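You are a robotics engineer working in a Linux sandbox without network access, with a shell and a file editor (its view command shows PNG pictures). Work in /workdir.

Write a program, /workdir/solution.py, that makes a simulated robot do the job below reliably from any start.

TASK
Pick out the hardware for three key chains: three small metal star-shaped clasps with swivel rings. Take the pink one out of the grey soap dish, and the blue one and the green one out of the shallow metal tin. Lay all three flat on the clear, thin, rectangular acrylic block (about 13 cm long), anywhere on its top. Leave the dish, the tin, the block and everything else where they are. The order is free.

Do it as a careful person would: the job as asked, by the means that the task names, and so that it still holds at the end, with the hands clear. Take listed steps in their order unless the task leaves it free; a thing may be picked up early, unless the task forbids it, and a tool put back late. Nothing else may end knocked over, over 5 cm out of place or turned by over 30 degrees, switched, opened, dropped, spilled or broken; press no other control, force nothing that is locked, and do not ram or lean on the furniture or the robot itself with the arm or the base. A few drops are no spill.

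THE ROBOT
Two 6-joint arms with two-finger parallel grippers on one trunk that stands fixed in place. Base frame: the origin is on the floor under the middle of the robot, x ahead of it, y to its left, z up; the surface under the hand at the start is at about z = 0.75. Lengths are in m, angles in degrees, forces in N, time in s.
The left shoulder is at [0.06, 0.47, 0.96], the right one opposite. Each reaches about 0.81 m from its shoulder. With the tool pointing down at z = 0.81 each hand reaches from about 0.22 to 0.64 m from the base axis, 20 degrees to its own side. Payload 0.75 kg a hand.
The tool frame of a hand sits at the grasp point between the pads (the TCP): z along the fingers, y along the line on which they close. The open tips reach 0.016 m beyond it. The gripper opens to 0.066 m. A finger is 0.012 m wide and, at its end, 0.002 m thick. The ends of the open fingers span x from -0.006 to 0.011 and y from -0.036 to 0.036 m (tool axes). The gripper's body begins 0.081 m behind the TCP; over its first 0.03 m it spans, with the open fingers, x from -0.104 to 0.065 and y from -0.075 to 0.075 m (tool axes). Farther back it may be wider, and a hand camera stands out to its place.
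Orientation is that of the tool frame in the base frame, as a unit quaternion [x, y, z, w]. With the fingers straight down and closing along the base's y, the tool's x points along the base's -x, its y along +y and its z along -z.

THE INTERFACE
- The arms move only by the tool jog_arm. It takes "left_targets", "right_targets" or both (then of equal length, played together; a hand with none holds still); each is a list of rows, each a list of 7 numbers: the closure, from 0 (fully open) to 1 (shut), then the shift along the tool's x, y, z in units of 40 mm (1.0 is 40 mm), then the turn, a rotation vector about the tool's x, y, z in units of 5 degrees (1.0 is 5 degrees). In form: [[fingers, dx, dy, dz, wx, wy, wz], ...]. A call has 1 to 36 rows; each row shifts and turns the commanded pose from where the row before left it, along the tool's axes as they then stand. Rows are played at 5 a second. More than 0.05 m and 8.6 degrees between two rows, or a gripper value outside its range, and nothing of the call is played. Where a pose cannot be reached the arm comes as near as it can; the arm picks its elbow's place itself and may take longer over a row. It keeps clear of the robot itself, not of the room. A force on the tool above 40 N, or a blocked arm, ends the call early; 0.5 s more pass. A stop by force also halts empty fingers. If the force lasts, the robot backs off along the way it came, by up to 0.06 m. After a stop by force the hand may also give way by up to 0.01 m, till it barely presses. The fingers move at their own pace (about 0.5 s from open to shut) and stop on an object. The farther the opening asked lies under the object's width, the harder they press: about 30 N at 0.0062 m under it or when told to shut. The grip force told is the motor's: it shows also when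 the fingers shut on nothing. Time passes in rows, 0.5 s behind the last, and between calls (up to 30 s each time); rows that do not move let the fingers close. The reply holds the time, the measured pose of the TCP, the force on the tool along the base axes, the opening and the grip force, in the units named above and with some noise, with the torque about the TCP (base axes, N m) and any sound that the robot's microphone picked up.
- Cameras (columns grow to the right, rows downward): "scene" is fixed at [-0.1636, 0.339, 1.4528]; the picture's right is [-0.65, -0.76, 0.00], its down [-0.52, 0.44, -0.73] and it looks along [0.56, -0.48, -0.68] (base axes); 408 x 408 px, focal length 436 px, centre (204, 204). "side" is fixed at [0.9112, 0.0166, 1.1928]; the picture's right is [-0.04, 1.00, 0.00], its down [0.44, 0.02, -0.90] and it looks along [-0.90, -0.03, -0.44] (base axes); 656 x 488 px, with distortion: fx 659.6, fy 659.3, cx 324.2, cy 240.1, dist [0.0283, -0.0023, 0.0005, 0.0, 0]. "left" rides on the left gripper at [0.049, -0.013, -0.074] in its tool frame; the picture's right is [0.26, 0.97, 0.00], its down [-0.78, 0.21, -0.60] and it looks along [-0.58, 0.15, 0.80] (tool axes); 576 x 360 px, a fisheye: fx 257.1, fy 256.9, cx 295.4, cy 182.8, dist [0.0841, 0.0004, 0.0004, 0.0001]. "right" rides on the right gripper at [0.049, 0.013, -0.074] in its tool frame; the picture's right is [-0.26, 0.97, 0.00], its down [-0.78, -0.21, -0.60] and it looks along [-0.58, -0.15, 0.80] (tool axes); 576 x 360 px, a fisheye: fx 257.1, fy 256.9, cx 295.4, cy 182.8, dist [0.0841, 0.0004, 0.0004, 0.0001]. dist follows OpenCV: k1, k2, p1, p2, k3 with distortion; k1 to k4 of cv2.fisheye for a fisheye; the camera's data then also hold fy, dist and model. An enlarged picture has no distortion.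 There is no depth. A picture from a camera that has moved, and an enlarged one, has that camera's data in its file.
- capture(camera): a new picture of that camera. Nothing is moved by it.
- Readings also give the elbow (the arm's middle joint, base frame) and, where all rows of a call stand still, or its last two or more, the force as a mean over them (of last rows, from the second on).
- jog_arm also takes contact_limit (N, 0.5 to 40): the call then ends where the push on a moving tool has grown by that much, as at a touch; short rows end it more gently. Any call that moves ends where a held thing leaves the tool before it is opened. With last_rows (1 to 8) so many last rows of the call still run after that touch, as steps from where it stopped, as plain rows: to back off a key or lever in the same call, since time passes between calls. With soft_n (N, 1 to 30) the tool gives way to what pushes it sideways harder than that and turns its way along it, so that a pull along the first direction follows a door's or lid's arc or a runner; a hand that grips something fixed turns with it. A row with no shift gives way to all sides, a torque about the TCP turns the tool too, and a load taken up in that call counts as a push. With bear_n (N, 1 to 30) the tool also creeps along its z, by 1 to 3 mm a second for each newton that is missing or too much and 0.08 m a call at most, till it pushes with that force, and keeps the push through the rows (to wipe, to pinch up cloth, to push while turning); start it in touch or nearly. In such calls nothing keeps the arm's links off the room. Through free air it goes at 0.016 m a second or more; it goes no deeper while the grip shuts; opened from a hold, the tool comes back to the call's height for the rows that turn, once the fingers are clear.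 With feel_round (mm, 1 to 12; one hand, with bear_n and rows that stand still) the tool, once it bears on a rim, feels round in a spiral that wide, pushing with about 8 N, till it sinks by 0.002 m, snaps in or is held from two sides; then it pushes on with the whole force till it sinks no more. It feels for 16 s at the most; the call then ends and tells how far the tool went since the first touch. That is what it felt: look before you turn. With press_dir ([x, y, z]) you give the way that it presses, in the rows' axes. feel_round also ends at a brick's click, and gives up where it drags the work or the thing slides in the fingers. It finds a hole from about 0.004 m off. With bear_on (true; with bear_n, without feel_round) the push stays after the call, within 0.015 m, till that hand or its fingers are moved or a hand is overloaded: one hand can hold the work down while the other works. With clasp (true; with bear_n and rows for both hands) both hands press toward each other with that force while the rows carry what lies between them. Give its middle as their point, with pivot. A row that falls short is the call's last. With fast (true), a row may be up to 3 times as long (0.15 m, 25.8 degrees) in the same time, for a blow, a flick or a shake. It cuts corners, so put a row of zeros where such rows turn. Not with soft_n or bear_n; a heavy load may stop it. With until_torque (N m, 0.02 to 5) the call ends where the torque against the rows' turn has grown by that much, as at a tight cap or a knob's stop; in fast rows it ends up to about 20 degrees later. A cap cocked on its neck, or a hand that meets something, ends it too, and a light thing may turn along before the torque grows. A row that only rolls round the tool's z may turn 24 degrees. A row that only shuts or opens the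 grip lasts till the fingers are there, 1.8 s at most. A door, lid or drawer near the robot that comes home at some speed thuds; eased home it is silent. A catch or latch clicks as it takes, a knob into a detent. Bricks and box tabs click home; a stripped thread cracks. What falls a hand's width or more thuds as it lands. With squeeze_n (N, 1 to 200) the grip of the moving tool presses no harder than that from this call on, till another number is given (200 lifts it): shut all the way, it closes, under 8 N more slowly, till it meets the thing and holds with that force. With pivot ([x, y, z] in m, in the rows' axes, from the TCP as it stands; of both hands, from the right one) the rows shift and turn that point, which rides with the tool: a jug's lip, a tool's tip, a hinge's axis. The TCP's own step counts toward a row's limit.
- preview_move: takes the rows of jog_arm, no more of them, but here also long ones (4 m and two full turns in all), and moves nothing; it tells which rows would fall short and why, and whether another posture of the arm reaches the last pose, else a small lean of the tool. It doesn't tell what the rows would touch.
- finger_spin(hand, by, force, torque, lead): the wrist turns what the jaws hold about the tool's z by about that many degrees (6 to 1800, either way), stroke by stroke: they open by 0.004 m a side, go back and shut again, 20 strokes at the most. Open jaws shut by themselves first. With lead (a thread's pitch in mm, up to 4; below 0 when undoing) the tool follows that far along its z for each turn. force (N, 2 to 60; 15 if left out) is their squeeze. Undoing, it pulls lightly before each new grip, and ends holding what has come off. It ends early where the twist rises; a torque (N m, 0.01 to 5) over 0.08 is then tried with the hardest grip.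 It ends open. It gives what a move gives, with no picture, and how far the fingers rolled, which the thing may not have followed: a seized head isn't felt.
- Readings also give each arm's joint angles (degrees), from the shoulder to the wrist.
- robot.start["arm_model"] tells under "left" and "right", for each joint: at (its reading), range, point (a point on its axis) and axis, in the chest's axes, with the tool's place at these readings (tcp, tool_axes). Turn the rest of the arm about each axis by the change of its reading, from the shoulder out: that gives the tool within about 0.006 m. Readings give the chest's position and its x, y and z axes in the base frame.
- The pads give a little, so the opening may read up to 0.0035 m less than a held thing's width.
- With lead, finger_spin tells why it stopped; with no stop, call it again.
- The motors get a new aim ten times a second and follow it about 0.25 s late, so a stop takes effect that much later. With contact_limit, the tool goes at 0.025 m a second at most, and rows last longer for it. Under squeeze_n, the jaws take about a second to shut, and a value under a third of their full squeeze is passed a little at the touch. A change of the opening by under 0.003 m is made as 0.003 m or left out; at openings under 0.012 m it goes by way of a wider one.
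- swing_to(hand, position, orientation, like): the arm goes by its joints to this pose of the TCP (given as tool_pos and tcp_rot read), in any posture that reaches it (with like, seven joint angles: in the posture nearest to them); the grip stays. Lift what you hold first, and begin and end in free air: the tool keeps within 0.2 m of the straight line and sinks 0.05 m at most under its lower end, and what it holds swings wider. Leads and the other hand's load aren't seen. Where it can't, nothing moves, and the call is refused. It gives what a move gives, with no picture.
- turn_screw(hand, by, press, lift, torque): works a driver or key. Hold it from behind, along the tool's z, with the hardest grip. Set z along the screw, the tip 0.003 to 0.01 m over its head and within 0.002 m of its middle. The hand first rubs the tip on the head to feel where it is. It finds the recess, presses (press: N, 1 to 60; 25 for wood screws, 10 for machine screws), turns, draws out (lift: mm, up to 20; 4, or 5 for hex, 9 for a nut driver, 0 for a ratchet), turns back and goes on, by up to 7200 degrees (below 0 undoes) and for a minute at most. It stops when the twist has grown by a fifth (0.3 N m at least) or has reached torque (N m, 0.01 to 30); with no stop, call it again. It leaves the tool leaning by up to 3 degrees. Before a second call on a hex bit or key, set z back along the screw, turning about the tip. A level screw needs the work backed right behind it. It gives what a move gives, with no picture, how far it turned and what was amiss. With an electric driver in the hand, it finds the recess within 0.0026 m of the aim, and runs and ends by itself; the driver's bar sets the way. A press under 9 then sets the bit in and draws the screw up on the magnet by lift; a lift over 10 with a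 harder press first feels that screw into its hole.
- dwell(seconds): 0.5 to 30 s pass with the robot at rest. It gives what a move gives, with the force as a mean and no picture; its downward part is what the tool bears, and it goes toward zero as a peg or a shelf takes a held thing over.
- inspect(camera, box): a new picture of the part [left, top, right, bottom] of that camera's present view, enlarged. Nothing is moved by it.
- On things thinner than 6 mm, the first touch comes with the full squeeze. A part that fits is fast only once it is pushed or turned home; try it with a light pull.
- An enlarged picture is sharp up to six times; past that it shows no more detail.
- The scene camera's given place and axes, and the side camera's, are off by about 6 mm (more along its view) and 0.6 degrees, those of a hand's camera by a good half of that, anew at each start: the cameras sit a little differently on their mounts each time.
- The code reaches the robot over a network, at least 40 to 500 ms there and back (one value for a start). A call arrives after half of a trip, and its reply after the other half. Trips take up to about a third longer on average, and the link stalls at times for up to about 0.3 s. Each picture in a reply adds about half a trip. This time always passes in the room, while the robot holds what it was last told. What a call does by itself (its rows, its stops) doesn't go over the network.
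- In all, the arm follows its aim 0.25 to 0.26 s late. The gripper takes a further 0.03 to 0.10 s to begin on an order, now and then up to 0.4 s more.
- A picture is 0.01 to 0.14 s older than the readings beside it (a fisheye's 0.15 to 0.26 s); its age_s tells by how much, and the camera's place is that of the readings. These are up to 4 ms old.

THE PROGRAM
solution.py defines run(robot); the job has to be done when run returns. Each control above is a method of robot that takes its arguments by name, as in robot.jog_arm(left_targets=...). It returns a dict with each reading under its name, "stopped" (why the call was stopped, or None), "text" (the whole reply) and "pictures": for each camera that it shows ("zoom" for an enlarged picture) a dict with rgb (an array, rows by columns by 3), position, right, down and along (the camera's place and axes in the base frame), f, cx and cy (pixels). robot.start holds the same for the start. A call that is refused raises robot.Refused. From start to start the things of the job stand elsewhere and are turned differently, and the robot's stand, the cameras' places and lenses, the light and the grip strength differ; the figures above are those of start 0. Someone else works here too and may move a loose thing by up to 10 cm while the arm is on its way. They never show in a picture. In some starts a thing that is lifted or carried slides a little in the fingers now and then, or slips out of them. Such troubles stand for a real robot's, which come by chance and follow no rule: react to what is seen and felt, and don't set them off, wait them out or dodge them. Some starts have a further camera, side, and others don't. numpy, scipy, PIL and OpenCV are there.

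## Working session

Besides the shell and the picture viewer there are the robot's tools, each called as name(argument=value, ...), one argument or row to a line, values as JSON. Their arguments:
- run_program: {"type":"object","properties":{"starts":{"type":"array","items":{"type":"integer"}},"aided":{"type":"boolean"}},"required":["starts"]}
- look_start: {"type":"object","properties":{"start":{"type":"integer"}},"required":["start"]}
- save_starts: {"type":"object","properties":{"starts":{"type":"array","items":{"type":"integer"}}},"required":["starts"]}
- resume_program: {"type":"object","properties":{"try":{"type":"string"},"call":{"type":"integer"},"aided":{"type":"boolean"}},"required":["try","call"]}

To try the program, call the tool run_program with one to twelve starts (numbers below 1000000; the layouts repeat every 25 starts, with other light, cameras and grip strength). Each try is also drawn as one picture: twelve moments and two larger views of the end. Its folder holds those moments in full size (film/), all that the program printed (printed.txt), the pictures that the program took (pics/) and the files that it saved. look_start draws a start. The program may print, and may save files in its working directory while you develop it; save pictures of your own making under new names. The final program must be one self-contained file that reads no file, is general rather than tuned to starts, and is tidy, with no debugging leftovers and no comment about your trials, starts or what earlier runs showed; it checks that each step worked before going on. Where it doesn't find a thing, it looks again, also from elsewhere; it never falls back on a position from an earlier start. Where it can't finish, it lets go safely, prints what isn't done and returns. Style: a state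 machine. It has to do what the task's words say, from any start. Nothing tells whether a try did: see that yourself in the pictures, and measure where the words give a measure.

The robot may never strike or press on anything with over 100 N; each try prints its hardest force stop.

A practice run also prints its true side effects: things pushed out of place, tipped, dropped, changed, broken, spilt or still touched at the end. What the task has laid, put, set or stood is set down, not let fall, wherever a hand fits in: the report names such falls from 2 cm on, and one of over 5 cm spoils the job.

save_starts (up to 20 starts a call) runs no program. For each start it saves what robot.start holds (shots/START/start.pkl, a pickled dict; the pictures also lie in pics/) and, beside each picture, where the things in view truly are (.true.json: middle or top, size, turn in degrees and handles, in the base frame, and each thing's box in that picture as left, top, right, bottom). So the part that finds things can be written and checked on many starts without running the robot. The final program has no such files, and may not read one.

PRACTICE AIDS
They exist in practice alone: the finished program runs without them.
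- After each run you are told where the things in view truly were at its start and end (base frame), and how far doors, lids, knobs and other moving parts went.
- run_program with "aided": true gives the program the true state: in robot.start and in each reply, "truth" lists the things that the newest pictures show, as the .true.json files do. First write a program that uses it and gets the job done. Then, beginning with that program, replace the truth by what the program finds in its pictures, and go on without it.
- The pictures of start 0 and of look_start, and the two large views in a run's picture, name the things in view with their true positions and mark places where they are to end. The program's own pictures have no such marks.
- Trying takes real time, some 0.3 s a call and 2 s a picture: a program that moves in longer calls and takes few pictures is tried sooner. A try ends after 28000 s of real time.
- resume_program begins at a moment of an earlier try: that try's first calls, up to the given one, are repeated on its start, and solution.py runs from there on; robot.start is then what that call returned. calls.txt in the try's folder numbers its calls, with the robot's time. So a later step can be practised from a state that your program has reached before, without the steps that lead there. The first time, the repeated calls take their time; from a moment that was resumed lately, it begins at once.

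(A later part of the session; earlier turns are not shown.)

View /workdir/dev/a.png

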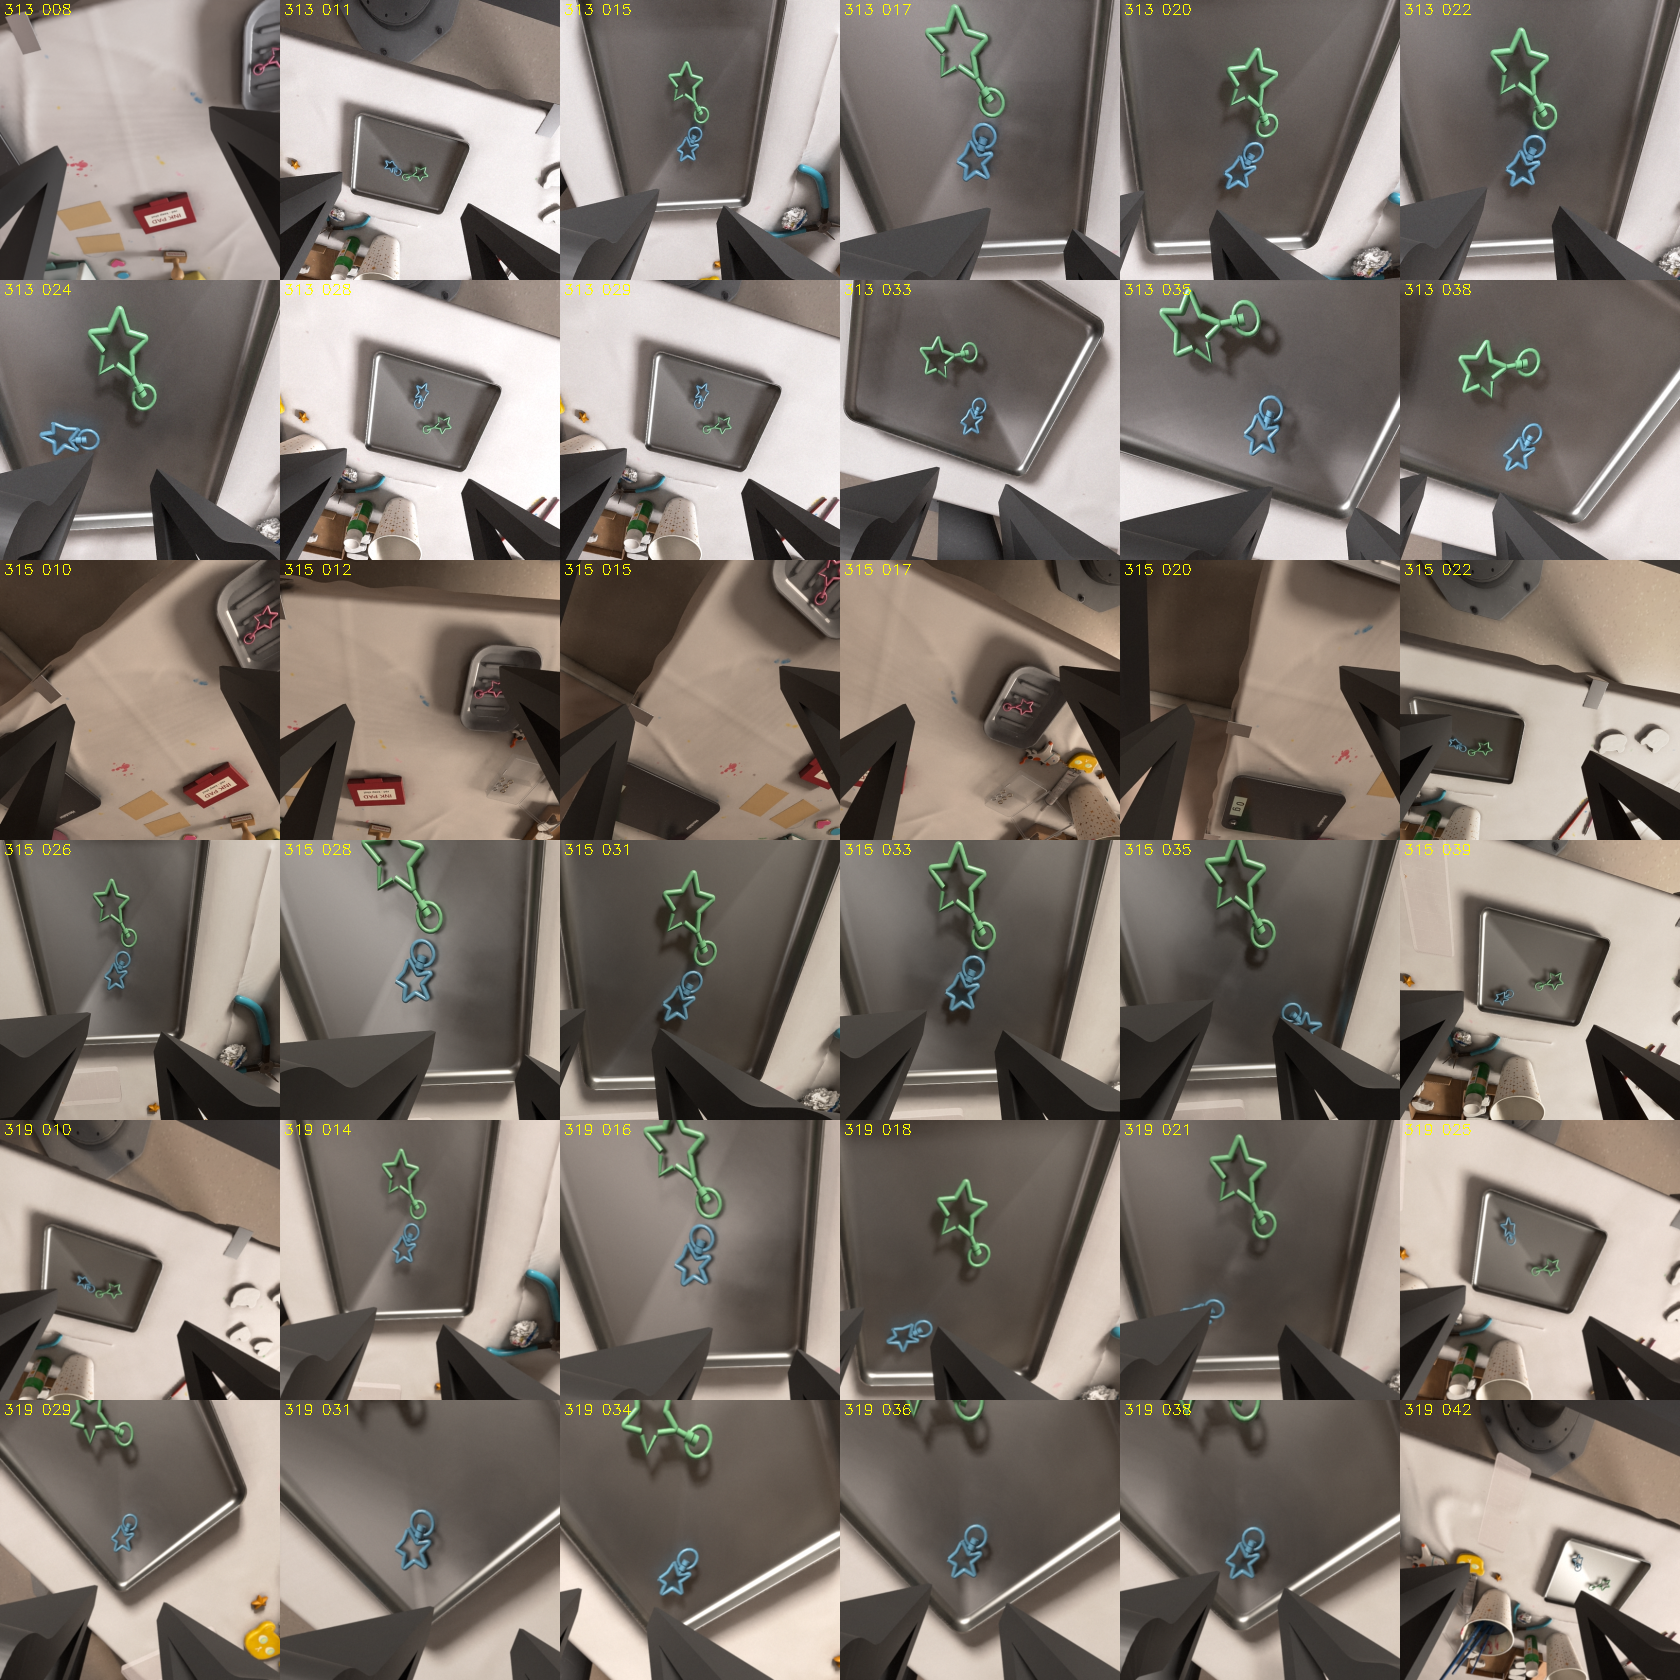

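run_program(
  starts=[7400,7401,7402,7403,7404,7405,7406,7407,7408,7409,7410,7411],
)

```text
start 7400: the program ran to its end; ended at 294 s after 219 calls; force stops 0; side effects: none; picture: runs/037_start7400/film.png
truly, at the start (base frame, m): star key clasp middle [0.338, -0.219, 0.761], turned -95.0 degrees; acrylic block top [0.301, -0.06, 0.759], turned -87.0 degrees; star key clasp middle [0.371, 0.146, 0.756], turned -90.0 degrees; star key clasp middle [0.37, 0.196, 0.756], turned -90.0 degrees; green swivel ring middle [0.383, 0.173, 0.756], turned to 0.0 degrees (shut 0.0, open 360.0); blue swivel ring middle [0.377, 0.158, 0.756], turned to -0.0 degrees (shut 0.0, open 360.0); small baking tin middle [0.37, 0.17, 0.757], turned -90.0 degrees; bottle cap middle [0.562, 0.096, 0.841], turned -43.0 degrees; paper cup middle [0.552, 0.168, 0.806], turned -90.0 degrees; thin paintbrush middle [0.485, -0.007, 0.826], turned 154.0 degrees; medium paintbrush middle [0.487, -0.018, 0.832], turned 127.0 degrees; paint bottle middle [0.562, 0.096, 0.796], turned -43.0 degrees; crumpled tissue middle [0.493, 0.061, 0.757]; thick paintbrush middle [0.481, -0.033, 0.845], turned 124.0 degrees; paper rinse cup middle [0.469, -0.009, 0.806], turned -90.0 degrees; jewellery pliers middle [0.521, 0.073, 0.754], turned -90.0 degrees
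truly, at the end (base frame, m): star key clasp middle [0.302, -0.089, 0.761], turned -73.0 degrees; acrylic block top [0.303, -0.061, 0.759], turned -86.0 degrees; star key clasp middle [0.293, -0.061, 0.761], turned -154.0 degrees; star key clasp middle [0.296, -0.018, 0.761], turned -85.0 degrees; unpainted bear middle [0.321, 0.41, 0.754], turned -75.0 degrees; unpainted bear middle [0.301, 0.48, 0.754], turned -110.0 degrees; unpainted heart middle [0.384, 0.45, 0.754], turned -80.0 degrees; soap dish middle [0.338, -0.218, 0.762], turned 0.0 degrees; unpainted heart middle [0.399, 0.515, 0.754], turned -125.0 degrees; acrylic clay roller middle [0.36, 0.593, 0.762], turned -87.0 degrees; small baking tin middle [0.363, 0.172, 0.757], turned -90.0 degrees; silicone clay shaper middle [0.51, 0.455, 0.753], turned 7.0 degrees; varnish brush middle [0.54, 0.41, 0.754], turned -10.0 degrees; ink pad lid middle [0.568, -0.39, 0.763], turned to -0.0 degrees (shut 0.0, open 170.0); clay cat charm middle [0.41, -0.14, 0.757], turned -90.0 degrees; ink pad middle [0.57, -0.39, 0.755], turned -82.0 degrees
truly, parts that move: green swivel ring turns from 0 (shut) to 360 (open) degrees: 0 at the start, 0 to 0 on the way, 0 at the end; blue swivel ring turns from 0 (shut) to 360 (open) degrees: -0 at the start, -0 to -0 on the way, 0 at the end; pink swivel ring turns from 0 (shut) to 360 (open) degrees: 2.8 at the start, 1.9 to 3.2 on the way, 1.9 at the end; green clasp gate turns from 0 (shut) to 28 (open) degrees: -0 at the start, -0 to -0 on the way, -0 at the end; blue clasp gate turns from 0 (shut) to 28 (open) degrees: -0 at the start, -0 to 3.1 on the way, -0 at the end; pliers handle turns from 0 (shut) to 34 (open) degrees: -0 at the start, -0 to -0 on the way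, -0 at the end; case snap tab turns from 0 (shut) to 25 (open) degrees: -0 at the start, -0 to -0 on the way, -0 at the end; yellow swivel ring turns from -100 (shut) to 100 (open) degrees: -0 at the start, -0 to -0 on the way, -0 at the end
All three clasps lie on the block.

start 7401: the program ran to its end; ended at 358 s after 275 calls; force stops 0; side effects: none; picture: runs/037_start7401/film.png
truly, at the start (base frame, m): star key clasp middle [0.338, -0.219, 0.761], turned -95.0 degrees; acrylic block top [0.303, -0.031, 0.759], turned -47.0 degrees; star key clasp middle [0.371, 0.146, 0.756], turned -90.0 degrees; star key clasp middle [0.37, 0.196, 0.756], turned -90.0 degrees; thick paintbrush middle [0.481, -0.033, 0.845], turned 124.0 degrees; medium paintbrush middle [0.487, -0.018, 0.832], turned 127.0 degrees; bear key charm middle [0.396, -0.067, 0.754], turned -90.0 degrees; thin paintbrush middle [0.485, -0.007, 0.826], turned 154.0 degrees; clay cat charm middle [0.41, -0.14, 0.757], turned -90.0 degrees; acrylic block middle [0.303, -0.031, 0.754], turned -47.0 degrees; yellow swivel ring middle [0.405, -0.117, 0.752], turned to -0.0 degrees (shut -100.0, open 100.0); paper rinse cup middle [0.469, -0.009, 0.806], turned -90.0 degrees; pink clasp gate middle [0.33, -0.226, 0.762], turned to -0.0 degrees (shut 0.0, open 28.0); soap dish middle [0.34, -0.22, 0.762], turned 0.0 degrees; case snap tab middle [0.52, -0.052, 0.817], turned to -0.0 degrees (shut 0.0, open 25.0); clay star bead middle [0.412, -0.013, 0.754], turned -90.0 degrees
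truly, at the end (base frame, m): star key clasp middle [0.321, -0.057, 0.761], turned -22.0 degrees; acrylic block top [0.3, -0.03, 0.759], turned -46.0 degrees; star key clasp middle [0.311, -0.031, 0.761], turned 85.0 degrees; star key clasp middle [0.281, -0.003, 0.761], turned -106.0 degrees; unpainted bear middle [0.321, 0.41, 0.754], turned -75.0 degrees; unpainted bear middle [0.301, 0.48, 0.754], turned -110.0 degrees; unpainted heart middle [0.384, 0.45, 0.754], turned -80.0 degrees; soap dish middle [0.34, -0.221, 0.762], turned 0.0 degrees; unpainted heart middle [0.399, 0.515, 0.754], turned -125.0 degrees; acrylic clay roller middle [0.36, 0.593, 0.762], turned -87.0 degrees; silicone clay shaper middle [0.51, 0.455, 0.753], turned 7.0 degrees; small baking tin middle [0.381, 0.163, 0.757], turned -90.0 degrees; varnish brush middle [0.54, 0.41, 0.754], turned -10.0 degrees; ink pad lid middle [0.568, -0.39, 0.763], turned to -0.0 degrees (shut 0.0, open 170.0); clay cat charm middle [0.41, -0.14, 0.757], turned -90.0 degrees; ink pad middle [0.57, -0.39, 0.755], turned -82.0 degrees
truly, parts that move: yellow swivel ring turns from -100 (shut) to 100 (open) degrees: -0 at the start, -0 to -0 on the way, -0 at the end; pink clasp gate turns from 0 (shut) to 28 (open) degrees: -0 at the start, -0 to -0 on the way, -0 at the end; case snap tab turns from 0 (shut) to 25 (open) degrees: -0 at the start, -0 to -0 on the way, -0 at the end; pink swivel ring turns from 0 (shut) to 360 (open) degrees: 2.8 at the start, 2.6 to 2.8 on the way, 2.6 at the end; green clasp gate turns from 0 (shut) to 28 (open) degrees: -0 at the start, -0 to -0 on the way, -0 at the end; green swivel ring turns from 0 (shut) to 360 (open) degrees: 0 at the start, -1.9 to 0 on the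 way, -1.9 at the end; blue swivel ring turns from 0 (shut) to 360 (open) degrees: -0 at the start, -0.1 to 0.1 on the way, -0.1 at the end; blue clasp gate turns from 0 (shut) to 28 (open) degrees: -0 at the start, -0 to 11.5 on the way, -0 at the end
carry, blue clasp: the left arm was stopped: stopped in row 1 (left hand): the held thing left the tool; the commanded pose is now the measured one
All three clasps lie on the block.

start 7402: the program ran to its end; ended at 350 s after 270 calls; force stops 0; side effects: none; picture: runs/037_start7402/film.png
truly, at the start (base frame, m): star key clasp middle [0.338, -0.219, 0.761], turned -95.0 degrees; acrylic block top [0.295, -0.004, 0.759], turned 11.0 degrees; star key clasp middle [0.371, 0.146, 0.756], turned -90.0 degrees; star key clasp middle [0.37, 0.196, 0.756], turned -90.0 degrees; thick paintbrush middle [0.481, -0.033, 0.845], turned 124.0 degrees; paper cup middle [0.552, 0.168, 0.806], turned -90.0 degrees; medium paintbrush middle [0.487, -0.018, 0.832], turned 127.0 degrees; bottle cap middle [0.562, 0.096, 0.841], turned -43.0 degrees; green swivel ring middle [0.383, 0.173, 0.756], turned to 0.0 degrees (shut 0.0, open 360.0); green clasp gate middle [0.363, 0.187, 0.756], turned to -0.0 degrees (shut 0.0, open 28.0); thin paintbrush middle [0.485, -0.007, 0.826], turned 154.0 degrees; clay cat charm middle [0.41, -0.14, 0.757], turned -90.0 degrees; bear key charm middle [0.396, -0.067, 0.754], turned -90.0 degrees; yellow swivel ring middle [0.405, -0.117, 0.752], turned to -0.0 degrees (shut -100.0, open 100.0); small baking tin middle [0.37, 0.17, 0.757], turned -90.0 degrees; blue swivel ring middle [0.377, 0.158, 0.756], turned to -0.0 degrees (shut 0.0, open 360.0)
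truly, at the end (base frame, m): star key clasp middle [0.33, 0.009, 0.761], turned -135.0 degrees; acrylic block top [0.3, -0.008, 0.759], turned 11.0 degrees; star key clasp middle [0.303, -0.008, 0.761], turned -35.0 degrees; star key clasp middle [0.272, -0.011, 0.761], turned -160.0 degrees; unpainted bear middle [0.321, 0.41, 0.754], turned -75.0 degrees; unpainted bear middle [0.301, 0.48, 0.754], turned -110.0 degrees; unpainted heart middle [0.384, 0.45, 0.754], turned -80.0 degrees; soap dish middle [0.339, -0.22, 0.762], turned 0.0 degrees; unpainted heart middle [0.399, 0.515, 0.754], turned -125.0 degrees; acrylic clay roller middle [0.36, 0.593, 0.762], turned -87.0 degrees; silicone clay shaper middle [0.51, 0.455, 0.753], turned 7.0 degrees; small baking tin middle [0.379, 0.159, 0.757], turned -90.0 degrees; varnish brush middle [0.54, 0.41, 0.754], turned -10.0 degrees; clay cat charm middle [0.41, -0.14, 0.757], turned -90.0 degrees; ink pad lid middle [0.568, -0.39, 0.763], turned to -0.0 degrees (shut 0.0, open 170.0); charm clasp middle [0.407, -0.137, 0.752], turned to 0.0 degrees (shut 0.0, open 360.0)
truly, parts that move: green swivel ring turns from 0 (shut) to 360 (open) degrees: 0 at the start, 0 to 0 on the way, 0 at the end; green clasp gate turns from 0 (shut) to 28 (open) degrees: -0 at the start, -0 to -0 on the way, -0 at the end; yellow swivel ring turns from -100 (shut) to 100 (open) degrees: -0 at the start, -0 to -0 on the way, -0 at the end; blue swivel ring turns from 0 (shut) to 360 (open) degrees: -0 at the start, -0.1 to -0 on the way, -0.1 at the end; pink swivel ring turns from 0 (shut) to 360 (open) degrees: 2.8 at the start, 2.8 to 2.8 on the way, 2.8 at the end; pink clasp gate turns from 0 (shut) to 28 (open) degrees: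 -0 at the start, -0 to -0 on the way, -0 at the end; blue clasp gate turns from 0 (shut) to 28 (open) degrees: -0 at the start, -0 to 2.9 on the way, -0 at the end; pliers handle turns from 0 (shut) to 34 (open) degrees: -0 at the start, -0 to -0 on the way, -0 at the end
search, blue clasp: the clasp is not where it was
seat, blue clasp: something keeps the fingers from coming down
All three clasps lie on the block.

start 7403: the program ran to its end; ended at 361 s after 253 calls; force stops 0; side effects: none; picture: runs/037_start7403/film.png
truly, at the start (base frame, m): star key clasp middle [0.338, -0.219, 0.761], turned -95.0 degrees; acrylic block top [0.29, -0.023, 0.759], turned 56.0 degrees; star key clasp middle [0.371, 0.146, 0.756], turned -90.0 degrees; star key clasp middle [0.37, 0.196, 0.756], turned -90.0 degrees; blue swivel ring middle [0.377, 0.158, 0.756], turned to -0.0 degrees (shut 0.0, open 360.0); green clasp gate middle [0.363, 0.187, 0.756], turned to -0.0 degrees (shut 0.0, open 28.0); green swivel ring middle [0.383, 0.173, 0.756], turned to 0.0 degrees (shut 0.0, open 360.0); small baking tin middle [0.37, 0.17, 0.757], turned -90.0 degrees; thick paintbrush middle [0.481, -0.033, 0.845], turned 124.0 degrees; medium paintbrush middle [0.487, -0.017, 0.832], turned 127.0 degrees; thin paintbrush middle [0.485, -0.006, 0.826], turned 154.0 degrees; bottle cap middle [0.562, 0.096, 0.841], turned -43.0 degrees; paper rinse cup middle [0.469, -0.008, 0.806], turned -90.0 degrees; clay cat charm middle [0.41, -0.14, 0.757], turned -90.0 degrees; pink clasp gate middle [0.331, -0.226, 0.762], turned to -0.0 degrees (shut 0.0, open 28.0); yellow swivel ring middle [0.405, -0.117, 0.752], turned to -0.0 degrees (shut -100.0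, open 100.0)
truly, at the end (base frame, m): star key clasp middle [0.266, -0.052, 0.761], turned -10.0 degrees; acrylic block top [0.293, -0.021, 0.759], turned 55.0 degrees; star key clasp middle [0.293, -0.018, 0.761], turned -179.0 degrees; star key clasp middle [0.312, 0.022, 0.761], turned -103.0 degrees; unpainted bear middle [0.321, 0.41, 0.754], turned -75.0 degrees; unpainted bear middle [0.301, 0.48, 0.754], turned -110.0 degrees; unpainted heart middle [0.384, 0.45, 0.754], turned -80.0 degrees; soap dish middle [0.34, -0.22, 0.762], turned 0.0 degrees; unpainted heart middle [0.399, 0.516, 0.754], turned -125.0 degrees; acrylic clay roller middle [0.36, 0.593, 0.762], turned -87.0 degrees; small baking tin middle [0.374, 0.168, 0.757], turned -90.0 degrees; varnish brush middle [0.54, 0.41, 0.754], turned -10.0 degrees; clay cat charm middle [0.41, -0.14, 0.757], turned -90.0 degrees; ink pad lid middle [0.568, -0.39, 0.763], turned to -0.0 degrees (shut 0.0, open 170.0); charm clasp middle [0.407, -0.137, 0.752], turned to 0.0 degrees (shut 0.0, open 360.0); ink pad middle [0.57, -0.39, 0.755], turned -82.0 degrees
truly, parts that move: blue swivel ring turns from 0 (shut) to 360 (open) degrees: -0 at the start, -0 to -0 on the way, -0 at the end; green clasp gate turns from 0 (shut) to 28 (open) degrees: -0 at the start, -0 to -0 on the way, -0 at the end; green swivel ring turns from 0 (shut) to 360 (open) degrees: 0 at the start, 0 to 0 on the way, 0 at the end; pink clasp gate turns from 0 (shut) to 28 (open) degrees: -0 at the start, -0 to -0 on the way, -0 at the end; yellow swivel ring turns from -100 (shut) to 100 (open) degrees: -0 at the start, -0 to -0 on the way, -0 at the end; pink swivel ring turns from 0 (shut) to 360 (open) degrees: 2.8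 at the start, 2.8 to 2.8 on the way, 2.8 at the end; blue clasp gate turns from 0 (shut) to 28 (open) degrees: -0 at the start, -0 to 3.7 on the way, -0 at the end; pliers handle turns from 0 (shut) to 34 (open) degrees: -0 at the start, -0 to -0 on the way, -0 at the end
All three clasps lie on the block.

start 7404: the program ran to its end; ended at 333 s after 237 calls; force stops 0; side effects: none; picture: runs/037_start7404/film.png
truly, at the start (base frame, m): star key clasp middle [0.338, -0.219, 0.761], turned -95.0 degrees; acrylic block top [0.296, -0.032, 0.759], turned 54.0 degrees; star key clasp middle [0.371, 0.146, 0.756], turned -90.0 degrees; star key clasp middle [0.37, 0.196, 0.756], turned -90.0 degrees; thick paintbrush middle [0.481, -0.033, 0.845], turned 124.0 degrees; medium paintbrush middle [0.487, -0.017, 0.832], turned 127.0 degrees; thin paintbrush middle [0.485, -0.006, 0.826], turned 154.0 degrees; case snap tab middle [0.52, -0.052, 0.817], turned to -0.0 degrees (shut 0.0, open 25.0); paper rinse cup middle [0.469, -0.008, 0.806], turned -90.0 degrees; clay cat charm middle [0.41, -0.14, 0.757], turned -90.0 degrees; yellow swivel ring middle [0.405, -0.117, 0.752], turned to -0.0 degrees (shut -100.0, open 100.0); bear key charm middle [0.396, -0.067, 0.754], turned -90.0 degrees; case lid middle [0.533, -0.076, 0.786], turned to 136.2 degrees (shut 0.0, open 136.0); glue tube middle [0.475, -0.066, 0.756], turned -90.0 degrees; clay star bead middle [0.412, -0.013, 0.754], turned -90.0 degrees; findings case middle [0.516, -0.139, 0.758], turned -15.0 degrees
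truly, at the end (base frame, m): star key clasp middle [0.27, -0.062, 0.761], turned -10.0 degrees; acrylic block top [0.297, -0.029, 0.759], turned 54.0 degrees; star key clasp middle [0.294, -0.024, 0.761], turned 166.0 degrees; star key clasp middle [0.318, 0.008, 0.761], turned -112.0 degrees; unpainted bear middle [0.321, 0.41, 0.754], turned -75.0 degrees; unpainted bear middle [0.301, 0.48, 0.754], turned -110.0 degrees; unpainted heart middle [0.384, 0.45, 0.754], turned -80.0 degrees; soap dish middle [0.34, -0.219, 0.762], turned 0.0 degrees; unpainted heart middle [0.399, 0.516, 0.754], turned -125.0 degrees; acrylic clay roller middle [0.36, 0.593, 0.762], turned -87.0 degrees; silicone clay shaper middle [0.51, 0.455, 0.753], turned 7.0 degrees; small baking tin middle [0.371, 0.168, 0.757], turned -90.0 degrees; varnish brush middle [0.54, 0.41, 0.754], turned -10.0 degrees; clay cat charm middle [0.41, -0.14, 0.757], turned -90.0 degrees; ink pad lid middle [0.568, -0.39, 0.763], turned to -0.0 degrees (shut 0.0, open 170.0); charm clasp middle [0.407, -0.137, 0.752], turned to 0.0 degrees (shut 0.0, open 360.0)
truly, parts that move: case snap tab turns from 0 (shut) to 25 (open) degrees: -0 at the start, -0 to -0 on the way, -0 at the end; yellow swivel ring turns from -100 (shut) to 100 (open) degrees: -0 at the start, -0 to -0 on the way, -0 at the end; case lid turns from 0 (shut) to 136 (open) degrees: 136.2 at the start, 136.2 to 136.2 on the way, 136.2 at the end; pink swivel ring turns from 0 (shut) to 360 (open) degrees: 2.8 at the start, 2.8 to 2.9 on the way, 2.9 at the end; pink clasp gate turns from 0 (shut) to 28 (open) degrees: -0 at the start, -0 to -0 on the way, -0 at the end; green clasp gate turns from 0 (shut) to 28 (open) degrees: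 -0 at the start, -0 to -0 on the way, -0 at the end; green swivel ring turns from 0 (shut) to 360 (open) degrees: 0 at the start, -0.1 to 0 on the way, -0.1 at the end; blue clasp gate turns from 0 (shut) to 28 (open) degrees: -0 at the start, -0 to 2.9 on the way, -0 at the end
All three clasps lie on the block.

start 7405: the program ran to its end; ended at 403 s after 280 calls; force stops 0; side effects: none; picture: runs/037_start7405/film.png
truly, at the start (base frame, m): star key clasp middle [0.288, -0.169, 0.761], turned -95.0 degrees; acrylic block top [0.238, -0.034, 0.759], turned 92.0 degrees; star key clasp middle [0.321, 0.196, 0.756], turned -90.0 degrees; star key clasp middle [0.32, 0.246, 0.756], turned -90.0 degrees; thick paintbrush middle [0.431, 0.017, 0.845], turned 124.0 degrees; medium paintbrush middle [0.437, 0.032, 0.832], turned 127.0 degrees; thin paintbrush middle [0.435, 0.043, 0.826], turned 154.0 degrees; case snap tab middle [0.47, -0.002, 0.817], turned to -0.0 degrees (shut 0.0, open 25.0); clay cat charm middle [0.36, -0.09, 0.757], turned -90.0 degrees; paper rinse cup middle [0.419, 0.041, 0.806], turned -90.0 degrees; yellow swivel ring middle [0.355, -0.067, 0.752], turned to -0.0 degrees (shut -100.0, open 100.0); yellow clasp gate middle [0.368, -0.09, 0.752], turned to -0.0 degrees (shut 0.0, open 28.0); bear key charm middle [0.346, -0.017, 0.754], turned -90.0 degrees; paper cup middle [0.502, 0.218, 0.806], turned -90.0 degrees; bottle cap middle [0.512, 0.146, 0.841], turned -43.0 degrees; case lid middle [0.483, -0.026, 0.786], turned to 136.2 degrees (shut 0.0, open 136.0)
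truly, at the end (base frame, m): star key clasp middle [0.25, -0.057, 0.761], turned -176.0 degrees; acrylic block top [0.238, -0.03, 0.759], turned 92.0 degrees; star key clasp middle [0.233, -0.034, 0.761], turned -158.0 degrees; star key clasp middle [0.244, 0.014, 0.761], turned -116.0 degrees; unpainted bear middle [0.271, 0.46, 0.754], turned -75.0 degrees; unpainted heart middle [0.334, 0.5, 0.754], turned -80.0 degrees; unpainted bear middle [0.251, 0.53, 0.754], turned -110.0 degrees; small baking tin middle [0.325, 0.212, 0.757], turned -90.0 degrees; unpainted heart middle [0.349, 0.566, 0.754], turned -125.0 degrees; ink pad lid middle [0.518, -0.34, 0.763], turned to -0.0 degrees (shut 0.0, open 170.0); silicone clay shaper middle [0.46, 0.505, 0.753], turned 7.0 degrees; soap dish middle [0.292, -0.161, 0.762], turned 2.0 degrees; varnish brush middle [0.49, 0.46, 0.754], turned -10.0 degrees; ink pad middle [0.52, -0.34, 0.755], turned -82.0 degrees; paper cup middle [0.502, 0.218, 0.806], turned -90.0 degrees; kraft backing card middle [0.5, -0.49, 0.75], turned -85.0 degrees
truly, parts that move: case snap tab turns from 0 (shut) to 25 (open) degrees: -0 at the start, -0 to -0 on the way, -0 at the end; yellow swivel ring turns from -100 (shut) to 100 (open) degrees: -0 at the start, -0 to -0 on the way, -0 at the end; yellow clasp gate turns from 0 (shut) to 28 (open) degrees: -0 at the start, -0 to -0 on the way, -0 at the end; case lid turns from 0 (shut) to 136 (open) degrees: 136.2 at the start, 136.2 to 136.2 on the way, 136.2 at the end; green clasp gate turns from 0 (shut) to 28 (open) degrees: -0 at the start, -0 to -0 on the way, -0 at the end; green swivel ring turns from 0 (shut) to 360 (open) degrees: 0 at the start, 0 to 0 on the way, 0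 at the end; blue swivel ring turns from 0 (shut) to 360 (open) degrees: -0 at the start, -0.1 to -0 on the way, -0.1 at the end; blue clasp gate turns from 0 (shut) to 28 (open) degrees: -0 at the start, -0 to 2.9 on the way, -0 at the end
search, blue clasp: the clasp is not where it was
carry, pink clasp: the right arm was stopped: stopped in row 1 (right hand): the held thing left the tool; the commanded pose is now the measured one
All three clasps lie on the block.

start 7406: the program ran to its end; ended at 347 s after 240 calls; force stops 0; side effects: none; picture: runs/037_start7406/film.png
truly, at the start (base frame, m): star key clasp middle [0.338, -0.219, 0.761], turned -95.0 degrees; acrylic block top [0.298, -0.006, 0.759], turned 79.0 degrees; star key clasp middle [0.371, 0.146, 0.756], turned -90.0 degrees; star key clasp middle [0.37, 0.196, 0.756], turned -90.0 degrees; green clasp gate middle [0.363, 0.187, 0.756], turned to -0.0 degrees (shut 0.0, open 28.0); green swivel ring middle [0.383, 0.173, 0.756], turned to 0.0 degrees (shut 0.0, open 360.0); blue swivel ring middle [0.377, 0.158, 0.756], turned to -0.0 degrees (shut 0.0, open 360.0); blue clasp gate middle [0.365, 0.151, 0.756], turned to -0.0 degrees (shut 0.0, open 28.0); small baking tin middle [0.37, 0.17, 0.757], turned -90.0 degrees; thick paintbrush middle [0.481, -0.033, 0.845], turned 124.0 degrees; bottle cap middle [0.562, 0.096, 0.841], turned -43.0 degrees; medium paintbrush middle [0.487, -0.018, 0.832], turned 127.0 degrees; paper cup middle [0.552, 0.168, 0.806], turned -90.0 degrees; clay cat charm middle [0.41, -0.14, 0.757], turned -90.0 degrees; soap dish middle [0.34, -0.22, 0.762], turned 0.0 degrees; yellow swivel ring middle [0.405, -0.117, 0.752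], turned to -0.0 degrees (shut -100.0, open 100.0)
truly, at the end (base frame, m): star key clasp middle [0.29, -0.032, 0.761], turned -85.0 degrees; acrylic block top [0.298, -0.005, 0.759], turned 79.0 degrees; star key clasp middle [0.291, 0.0, 0.761], turned -179.0 degrees; star key clasp middle [0.303, 0.038, 0.761], turned -95.0 degrees; unpainted bear middle [0.321, 0.41, 0.754], turned -75.0 degrees; unpainted bear middle [0.301, 0.48, 0.754], turned -110.0 degrees; unpainted heart middle [0.384, 0.45, 0.754], turned -80.0 degrees; soap dish middle [0.338, -0.217, 0.762], turned 0.0 degrees; unpainted heart middle [0.399, 0.515, 0.754], turned -125.0 degrees; acrylic clay roller middle [0.36, 0.593, 0.762], turned -87.0 degrees; silicone clay shaper middle [0.51, 0.455, 0.753], turned 7.0 degrees; small baking tin middle [0.364, 0.172, 0.757], turned -90.0 degrees; varnish brush middle [0.54, 0.41, 0.754], turned -10.0 degrees; ink pad lid middle [0.568, -0.39, 0.763], turned to -0.0 degrees (shut 0.0, open 170.0); clay cat charm middle [0.41, -0.14, 0.757], turned -90.0 degrees; ink pad middle [0.57, -0.39, 0.755], turned -82.0 degrees
truly, parts that move: green clasp gate turns from 0 (shut) to 28 (open) degrees: -0 at the start, -0 to -0 on the way, -0 at the end; green swivel ring turns from 0 (shut) to 360 (open) degrees: 0 at the start, 0 to 0 on the way, 0 at the end; blue swivel ring turns from 0 (shut) to 360 (open) degrees: -0 at the start, -0 to -0 on the way, 0 at the end; blue clasp gate turns from 0 (shut) to 28 (open) degrees: -0 at the start, -0 to 4 on the way, -0 at the end; yellow swivel ring turns from -100 (shut) to 100 (open) degrees: -0 at the start, -0 to -0 on the way, -0 at the end; pink swivel ring turns from 0 (shut) to 360 (open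) degrees: 2.8 at the start, 2.6 to 2.8 on the way, 2.6 at the end; pliers handle turns from 0 (shut) to 34 (open) degrees: -0 at the start, -0 to -0 on the way, -0 at the end; case snap tab turns from 0 (shut) to 25 (open) degrees: -0 at the start, -0 to -0 on the way, -0 at the end
All three clasps lie on the block.

start 7407: the program ran to its end; ended at 370 s after 272 calls; force stops 0; side effects: none; picture: runs/037_start7407/film.png
truly, at the start (base frame, m): star key clasp middle [0.288, -0.169, 0.761], turned -95.0 degrees; acrylic block top [0.257, -0.009, 0.759], turned -71.0 degrees; star key clasp middle [0.321, 0.196, 0.756], turned -90.0 degrees; star key clasp middle [0.32, 0.246, 0.756], turned -90.0 degrees; thick paintbrush middle [0.431, 0.017, 0.845], turned 124.0 degrees; medium paintbrush middle [0.437, 0.033, 0.832], turned 127.0 degrees; clay cat charm middle [0.36, -0.09, 0.757], turned -90.0 degrees; yellow swivel ring middle [0.355, -0.067, 0.752], turned to -0.0 degrees (shut -100.0, open 100.0); case snap tab middle [0.47, -0.002, 0.817], turned to -0.0 degrees (shut 0.0, open 25.0); thin paintbrush middle [0.435, 0.044, 0.826], turned 154.0 degrees; bear key charm middle [0.346, -0.017, 0.754], turned -90.0 degrees; pink clasp gate middle [0.281, -0.176, 0.762], turned to -0.0 degrees (shut 0.0, open 28.0); soap dish middle [0.29, -0.17, 0.762], turned 0.0 degrees; paper rinse cup middle [0.419, 0.042, 0.806], turned -90.0 degrees; pink swivel ring middle [0.298, -0.192, 0.761], turned to 2.8 degrees (shut 0.0, open 360.0); case lid middle [0.483, -0.026, 0.786], turned to 136.2 degrees (shut 0.0, open 136.0)
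truly, at the end (base frame, m): star key clasp middle [0.261, -0.04, 0.761], turned -54.0 degrees; acrylic block top [0.258, -0.009, 0.759], turned -71.0 degrees; star key clasp middle [0.253, -0.012, 0.761], turned -130.0 degrees; star key clasp middle [0.241, 0.023, 0.761], turned 26.0 degrees; unpainted bear middle [0.271, 0.46, 0.754], turned -75.0 degrees; unpainted heart middle [0.334, 0.5, 0.754], turned -80.0 degrees; unpainted bear middle [0.251, 0.53, 0.754], turned -110.0 degrees; small baking tin middle [0.328, 0.222, 0.757], turned -90.0 degrees; unpainted heart middle [0.349, 0.566, 0.754], turned -125.0 degrees; silicone clay shaper middle [0.46, 0.505, 0.753], turned 7.0 degrees; soap dish middle [0.29, -0.17, 0.762], turned 0.0 degrees; varnish brush middle [0.49, 0.46, 0.754], turned -10.0 degrees; ink pad lid middle [0.518, -0.34, 0.763], turned to -0.0 degrees (shut 0.0, open 170.0); ink pad middle [0.52, -0.34, 0.755], turned -82.0 degrees; paper cup middle [0.502, 0.218, 0.806], turned -90.0 degrees; kraft backing card middle [0.5, -0.49, 0.75], turned -85.0 degrees
truly, parts that move: yellow swivel ring turns from -100 (shut) to 100 (open) degrees: -0 at the start, -0 to -0 on the way, -0 at the end; case snap tab turns from 0 (shut) to 25 (open) degrees: -0 at the start, -0 to -0 on the way, -0 at the end; pink clasp gate turns from 0 (shut) to 28 (open) degrees: -0 at the start, -0 to -0 on the way, -0 at the end; pink swivel ring turns from 0 (shut) to 360 (open) degrees: 2.8 at the start, 2.8 to 2.8 on the way, 2.8 at the end; case lid turns from 0 (shut) to 136 (open) degrees: 136.2 at the start, 136.2 to 136.2 on the way, 136.2 at the end; green clasp gate turns from 0 (shut) to 28 (open) degrees: -0 at the start, -0 to -0 on the way,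 -0 at the end; green swivel ring turns from 0 (shut) to 360 (open) degrees: 0 at the start, 0 to 0.3 on the way, 0.3 at the end; blue swivel ring turns from 0 (shut) to 360 (open) degrees: -0 at the start, -0 to -0 on the way, 0 at the end
seat, green clasp: the clasp is not where it was
All three clasps lie on the block.

start 7408: the program ran to its end; ended at 296 s after 211 calls; force stops 0; side effects: none; picture: runs/037_start7408/film.png
truly, at the start (base frame, m): star key clasp middle [0.388, -0.269, 0.761], turned -95.0 degrees; acrylic block top [0.359, -0.029, 0.759], turned -5.0 degrees; star key clasp middle [0.421, 0.096, 0.756], turned -90.0 degrees; star key clasp middle [0.42, 0.146, 0.756], turned -90.0 degrees; green clasp gate middle [0.413, 0.137, 0.756], turned to -0.0 degrees (shut 0.0, open 28.0); green swivel ring middle [0.433, 0.123, 0.756], turned to 0.0 degrees (shut 0.0, open 360.0); blue clasp gate middle [0.415, 0.101, 0.756], turned to -0.0 degrees (shut 0.0, open 28.0); blue swivel ring middle [0.427, 0.108, 0.756], turned to -0.0 degrees (shut 0.0, open 360.0); small baking tin middle [0.42, 0.12, 0.757], turned -90.0 degrees; thick paintbrush middle [0.531, -0.083, 0.845], turned 124.0 degrees; acrylic block middle [0.359, -0.029, 0.754], turned -5.0 degrees; bottle cap middle [0.612, 0.046, 0.841], turned -43.0 degrees; paper cup middle [0.602, 0.118, 0.806], turned -90.0 degrees; medium paintbrush middle [0.537, -0.068, 0.832], turned 127.0 degrees; bear key charm middle [0.446, -0.117, 0.754], turned -90.0 degrees; thin paintbrush middle [0.535, -0.057, 0.826], turned 154.0 degrees
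truly, at the end (base frame, m): star key clasp middle [0.385, -0.024, 0.761], turned -130.0 degrees; acrylic block top [0.359, -0.032, 0.759], turned -5.0 degrees; star key clasp middle [0.355, -0.03, 0.761], turned -88.0 degrees; star key clasp middle [0.328, -0.024, 0.761], turned -165.0 degrees; unpainted bear middle [0.351, 0.43, 0.754], turned -110.0 degrees; unpainted bear middle [0.371, 0.36, 0.754], turned -75.0 degrees; soap dish middle [0.388, -0.269, 0.762], turned 0.0 degrees; unpainted heart middle [0.434, 0.4, 0.754], turned -80.0 degrees; unpainted heart middle [0.449, 0.465, 0.754], turned -125.0 degrees; acrylic clay roller middle [0.41, 0.543, 0.762], turned -87.0 degrees; clay cat charm middle [0.46, -0.19, 0.757], turned -90.0 degrees; yellow swivel ring middle [0.455, -0.167, 0.752], turned to -0.0 degrees (shut -100.0, open 100.0); varnish brush middle [0.59, 0.36, 0.754], turned -10.0 degrees; soft clay lump middle [0.405, 0.66, 0.767]; bear key charm middle [0.446, -0.117, 0.754], turned -90.0 degrees; small baking tin middle [0.432, 0.113, 0.757], turned -90.0 degrees
truly, parts that move: green clasp gate turns from 0 (shut) to 28 (open) degrees: -0 at the start, -0 to -0 on the way, -0 at the end; green swivel ring turns from 0 (shut) to 360 (open) degrees: 0 at the start, 0 to 0 on the way, 0 at the end; blue clasp gate turns from 0 (shut) to 28 (open) degrees: -0 at the start, -0 to 2.3 on the way, -0 at the end; blue swivel ring turns from 0 (shut) to 360 (open) degrees: -0 at the start, -0.2 to -0 on the way, -0.2 at the end; yellow swivel ring turns from -100 (shut) to 100 (open) degrees: -0 at the start, -0 to -0 on the way, -0 at the end; pink clasp gate turns from 0 (shut) to 28 (open) degrees: -0 at the start, -0 to -0 on the way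, -0 at the end; pink swivel ring turns from 0 (shut) to 360 (open) degrees: 2.8 at the start, 2.8 to 2.8 on the way, 2.8 at the end; pliers handle turns from 0 (shut) to 34 (open) degrees: -0 at the start, -0 to -0 on the way, -0 at the end
carry, blue clasp: the left arm was stopped: stopped in row 1 (left hand): the held thing left the tool; the commanded pose is now the measured one
All three clasps lie on the block.

start 7409: the program ran to its end; ended at 298 s after 230 calls; force stops 0; side effects: none; picture: runs/037_start7409/film.png
truly, at the start (base frame, m): star key clasp middle [0.338, -0.219, 0.761], turned -95.0 degrees; acrylic block top [0.286, -0.017, 0.759], turned 86.0 degrees; star key clasp middle [0.371, 0.146, 0.756], turned -90.0 degrees; star key clasp middle [0.37, 0.196, 0.756], turned -90.0 degrees; green swivel ring middle [0.383, 0.173, 0.756], turned to 0.0 degrees (shut 0.0, open 360.0); green clasp gate middle [0.363, 0.187, 0.756], turned to -0.0 degrees (shut 0.0, open 28.0); blue swivel ring middle [0.377, 0.158, 0.756], turned to -0.0 degrees (shut 0.0, open 360.0); small baking tin middle [0.37, 0.17, 0.757], turned -90.0 degrees; thick paintbrush middle [0.481, -0.033, 0.845], turned 124.0 degrees; bottle cap middle [0.562, 0.096, 0.841], turned -43.0 degrees; paper cup middle [0.552, 0.168, 0.806], turned -90.0 degrees; pink clasp gate middle [0.331, -0.226, 0.762], turned to -0.0 degrees (shut 0.0, open 28.0); clay cat charm middle [0.41, -0.14, 0.757], turned -90.0 degrees; medium paintbrush middle [0.487, -0.017, 0.832], turned 127.0 degrees; soap dish middle [0.34, -0.22, 0.762], turned 0.0 degrees; yellow swivel ring middle [0.405, -0.117, 0.752], turned to -0.0 degrees (shut -100.0, open 100.0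)
truly, at the end (base frame, m): star key clasp middle [0.277, -0.052, 0.761], turned 7.0 degrees; acrylic block top [0.287, -0.013, 0.759], turned 86.0 degrees; star key clasp middle [0.282, -0.017, 0.761], turned -163.0 degrees; star key clasp middle [0.286, 0.026, 0.761], turned -90.0 degrees; unpainted bear middle [0.321, 0.41, 0.754], turned -75.0 degrees; unpainted bear middle [0.301, 0.48, 0.754], turned -110.0 degrees; unpainted heart middle [0.384, 0.45, 0.754], turned -80.0 degrees; soap dish middle [0.34, -0.219, 0.762], turned 0.0 degrees; unpainted heart middle [0.399, 0.516, 0.754], turned -125.0 degrees; acrylic clay roller middle [0.36, 0.593, 0.762], turned -87.0 degrees; silicone clay shaper middle [0.51, 0.455, 0.753], turned 7.0 degrees; small baking tin middle [0.373, 0.165, 0.757], turned -90.0 degrees; varnish brush middle [0.54, 0.41, 0.754], turned -10.0 degrees; clay cat charm middle [0.41, -0.14, 0.757], turned -90.0 degrees; ink pad lid middle [0.568, -0.39, 0.763], turned to -0.0 degrees (shut 0.0, open 170.0); ink pad middle [0.57, -0.39, 0.755], turned -82.0 degrees
truly, parts that move: green swivel ring turns from 0 (shut) to 360 (open) degrees: 0 at the start, 0 to 0 on the way, -0 at the end; green clasp gate turns from 0 (shut) to 28 (open) degrees: -0 at the start, -0 to -0 on the way, -0 at the end; blue swivel ring turns from 0 (shut) to 360 (open) degrees: -0 at the start, -0 to 0.2 on the way, 0.2 at the end; pink clasp gate turns from 0 (shut) to 28 (open) degrees: -0 at the start, -0 to -0 on the way, -0 at the end; yellow swivel ring turns from -100 (shut) to 100 (open) degrees: -0 at the start, -0 to -0 on the way, -0 at the end; pink swivel ring turns from 0 (shut) to 360 (open) degrees: 2.8 at the start, 2.8 to 2.8 on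 the way, 2.8 at the end; blue clasp gate turns from 0 (shut) to 28 (open) degrees: -0 at the start, -0 to 2.9 on the way, -0 at the end; pliers handle turns from 0 (shut) to 34 (open) degrees: -0 at the start, -0 to -0 on the way, -0 at the end
search, blue clasp: the clasp did not keep still
All three clasps lie on the block.

start 7410: the program ran to its end; ended at 307 s after 221 calls; force stops 0; side effects: none; picture: runs/037_start7410/film.png
truly, at the start (base frame, m): star key clasp middle [0.338, -0.219, 0.761], turned -95.0 degrees; acrylic block top [0.303, -0.079, 0.759], turned 93.0 degrees; star key clasp middle [0.371, 0.146, 0.756], turned -90.0 degrees; star key clasp middle [0.37, 0.196, 0.756], turned -90.0 degrees; thick paintbrush middle [0.481, -0.033, 0.845], turned 124.0 degrees; pink clasp gate middle [0.33, -0.226, 0.762], turned to -0.0 degrees (shut 0.0, open 28.0); clay cat charm middle [0.41, -0.14, 0.757], turned -90.0 degrees; acrylic block middle [0.303, -0.079, 0.754], turned 93.0 degrees; soap dish middle [0.34, -0.22, 0.762], turned 0.0 degrees; pink swivel ring middle [0.348, -0.242, 0.761], turned to 2.8 degrees (shut 0.0, open 360.0); medium paintbrush middle [0.487, -0.018, 0.832], turned 127.0 degrees; bear key charm middle [0.396, -0.067, 0.754], turned -90.0 degrees; thin paintbrush middle [0.485, -0.007, 0.826], turned 154.0 degrees; paper rinse cup middle [0.469, -0.009, 0.806], turned -90.0 degrees; case snap tab middle [0.52, -0.052, 0.817], turned to -0.0 degrees (shut 0.0, open 25.0); clay star bead middle [0.412, -0.013, 0.754], turned -90.0 degrees
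truly, at the end (base frame, m): star key clasp middle [0.302, -0.119, 0.761], turned 24.0 degrees; acrylic block top [0.302, -0.082, 0.759], turned 93.0 degrees; star key clasp middle [0.296, -0.083, 0.761], turned -140.0 degrees; star key clasp middle [0.298, -0.04, 0.761], turned -77.0 degrees; unpainted bear middle [0.321, 0.41, 0.754], turned -75.0 degrees; unpainted bear middle [0.301, 0.48, 0.754], turned -110.0 degrees; unpainted heart middle [0.384, 0.45, 0.754], turned -80.0 degrees; soap dish middle [0.336, -0.215, 0.762], turned 0.0 degrees; unpainted heart middle [0.399, 0.515, 0.754], turned -125.0 degrees; acrylic clay roller middle [0.36, 0.593, 0.762], turned -87.0 degrees; silicone clay shaper middle [0.51, 0.455, 0.753], turned 7.0 degrees; small baking tin middle [0.382, 0.165, 0.757], turned -90.0 degrees; varnish brush middle [0.54, 0.41, 0.754], turned -10.0 degrees; ink pad lid middle [0.568, -0.39, 0.763], turned to -0.0 degrees (shut 0.0, open 170.0); pink clasp gate middle [0.312, -0.122, 0.761], turned to -0.0 degrees (shut 0.0, open 28.0); clay cat charm middle [0.41, -0.14, 0.757], turned -90.0 degrees
truly, parts that move: pink clasp gate turns from 0 (shut) to 28 (open) degrees: -0 at the start, -0 to -0 on the way, -0 at the end; pink swivel ring turns from 0 (shut) to 360 (open) degrees: 2.8 at the start, 2.8 to 2.8 on the way, 2.8 at the end; case snap tab turns from 0 (shut) to 25 (open) degrees: -0 at the start, -0 to -0 on the way, -0 at the end; green clasp gate turns from 0 (shut) to 28 (open) degrees: -0 at the start, -0 to -0 on the way, -0 at the end; green swivel ring turns from 0 (shut) to 360 (open) degrees: 0 at the start, -0.1 to 0 on the way, -0.1 at the end; blue clasp gate turns from 0 (shut) to 28 (open) degrees: -0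 at the start, -0 to 3 on the way, -0 at the end; blue swivel ring turns from 0 (shut) to 360 (open) degrees: -0 at the start, -0 to 1.2 on the way, 1.2 at the end; pliers handle turns from 0 (shut) to 34 (open) degrees: -0 at the start, -0 to -0 on the way, -0 at the end
All three clasps lie on the block.

start 7411: the program ran to its end; ended at 343 s after 225 calls; force stops 0; side effects: none; picture: runs/037_start7411/film.png
truly, at the start (base frame, m): star key clasp middle [0.338, -0.219, 0.761], turned -95.0 degrees; acrylic block top [0.298, -0.029, 0.759], turned -164.0 degrees; star key clasp middle [0.371, 0.146, 0.756], turned -90.0 degrees; star key clasp middle [0.37, 0.196, 0.756], turned -90.0 degrees; thick paintbrush middle [0.481, -0.033, 0.845], turned 124.0 degrees; clay cat charm middle [0.41, -0.14, 0.757], turned -90.0 degrees; yellow clasp gate middle [0.418, -0.14, 0.752], turned to -0.0 degrees (shut 0.0, open 28.0); pink swivel ring middle [0.348, -0.242, 0.761], turned to 2.8 degrees (shut 0.0, open 360.0); soap dish middle [0.34, -0.22, 0.762], turned 0.0 degrees; pink clasp gate middle [0.33, -0.226, 0.762], turned to -0.0 degrees (shut 0.0, open 28.0); yellow swivel ring middle [0.405, -0.117, 0.752], turned to -0.0 degrees (shut -100.0, open 100.0); case snap tab middle [0.52, -0.052, 0.817], turned to -0.0 degrees (shut 0.0, open 25.0); medium paintbrush middle [0.487, -0.018, 0.832], turned 127.0 degrees; findings case middle [0.516, -0.139, 0.758], turned -15.0 degrees; case lid middle [0.533, -0.076, 0.786], turned to 136.2 degrees (shut 0.0, open 136.0); thin paintbrush middle [0.485, -0.007, 0.826], turned 154.0 degrees
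truly, at the end (base frame, m): star key clasp middle [0.334, -0.012, 0.761], turned -131.0 degrees; acrylic block top [0.3, -0.028, 0.759], turned -163.0 degrees; star key clasp middle [0.306, -0.029, 0.761], turned -57.0 degrees; star key clasp middle [0.276, -0.032, 0.761], turned -155.0 degrees; unpainted bear middle [0.321, 0.41, 0.754], turned -75.0 degrees; unpainted bear middle [0.301, 0.48, 0.754], turned -110.0 degrees; unpainted heart middle [0.384, 0.45, 0.754], turned -80.0 degrees; soap dish middle [0.34, -0.219, 0.762], turned 0.0 degrees; unpainted heart middle [0.399, 0.515, 0.754], turned -125.0 degrees; small baking tin middle [0.366, 0.171, 0.757], turned -91.0 degrees; acrylic clay roller middle [0.36, 0.593, 0.762], turned -87.0 degrees; silicone clay shaper middle [0.51, 0.455, 0.753], turned 7.0 degrees; varnish brush middle [0.54, 0.41, 0.754], turned -10.0 degrees; clay cat charm middle [0.41, -0.14, 0.757], turned -90.0 degrees; ink pad lid middle [0.568, -0.39, 0.763], turned to -0.0 degrees (shut 0.0, open 170.0); charm clasp middle [0.407, -0.137, 0.752], turned to 0.0 degrees (shut 0.0, open 360.0)
truly, parts that move: yellow clasp gate turns from 0 (shut) to 28 (open) degrees: -0 at the start, -0 to -0 on the way, -0 at the end; pink swivel ring turns from 0 (shut) to 360 (open) degrees: 2.8 at the start, 2.8 to 3 on the way, 3 at the end; pink clasp gate turns from 0 (shut) to 28 (open) degrees: -0 at the start, -0 to -0 on the way, -0 at the end; yellow swivel ring turns from -100 (shut) to 100 (open) degrees: -0 at the start, -0 to -0 on the way, -0 at the end; case snap tab turns from 0 (shut) to 25 (open) degrees: -0 at the start, -0 to -0 on the way, -0 at the end; case lid turns from 0 (shut) to 136 (open) degrees: 136.2 at the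 start, 136.2 to 136.2 on the way, 136.2 at the end; green clasp gate turns from 0 (shut) to 28 (open) degrees: -0 at the start, -0 to -0 on the way, -0 at the end; green swivel ring turns from 0 (shut) to 360 (open) degrees: 0 at the start, 0 to 0 on the way, 0 at the end
All three clasps lie on the block.
```

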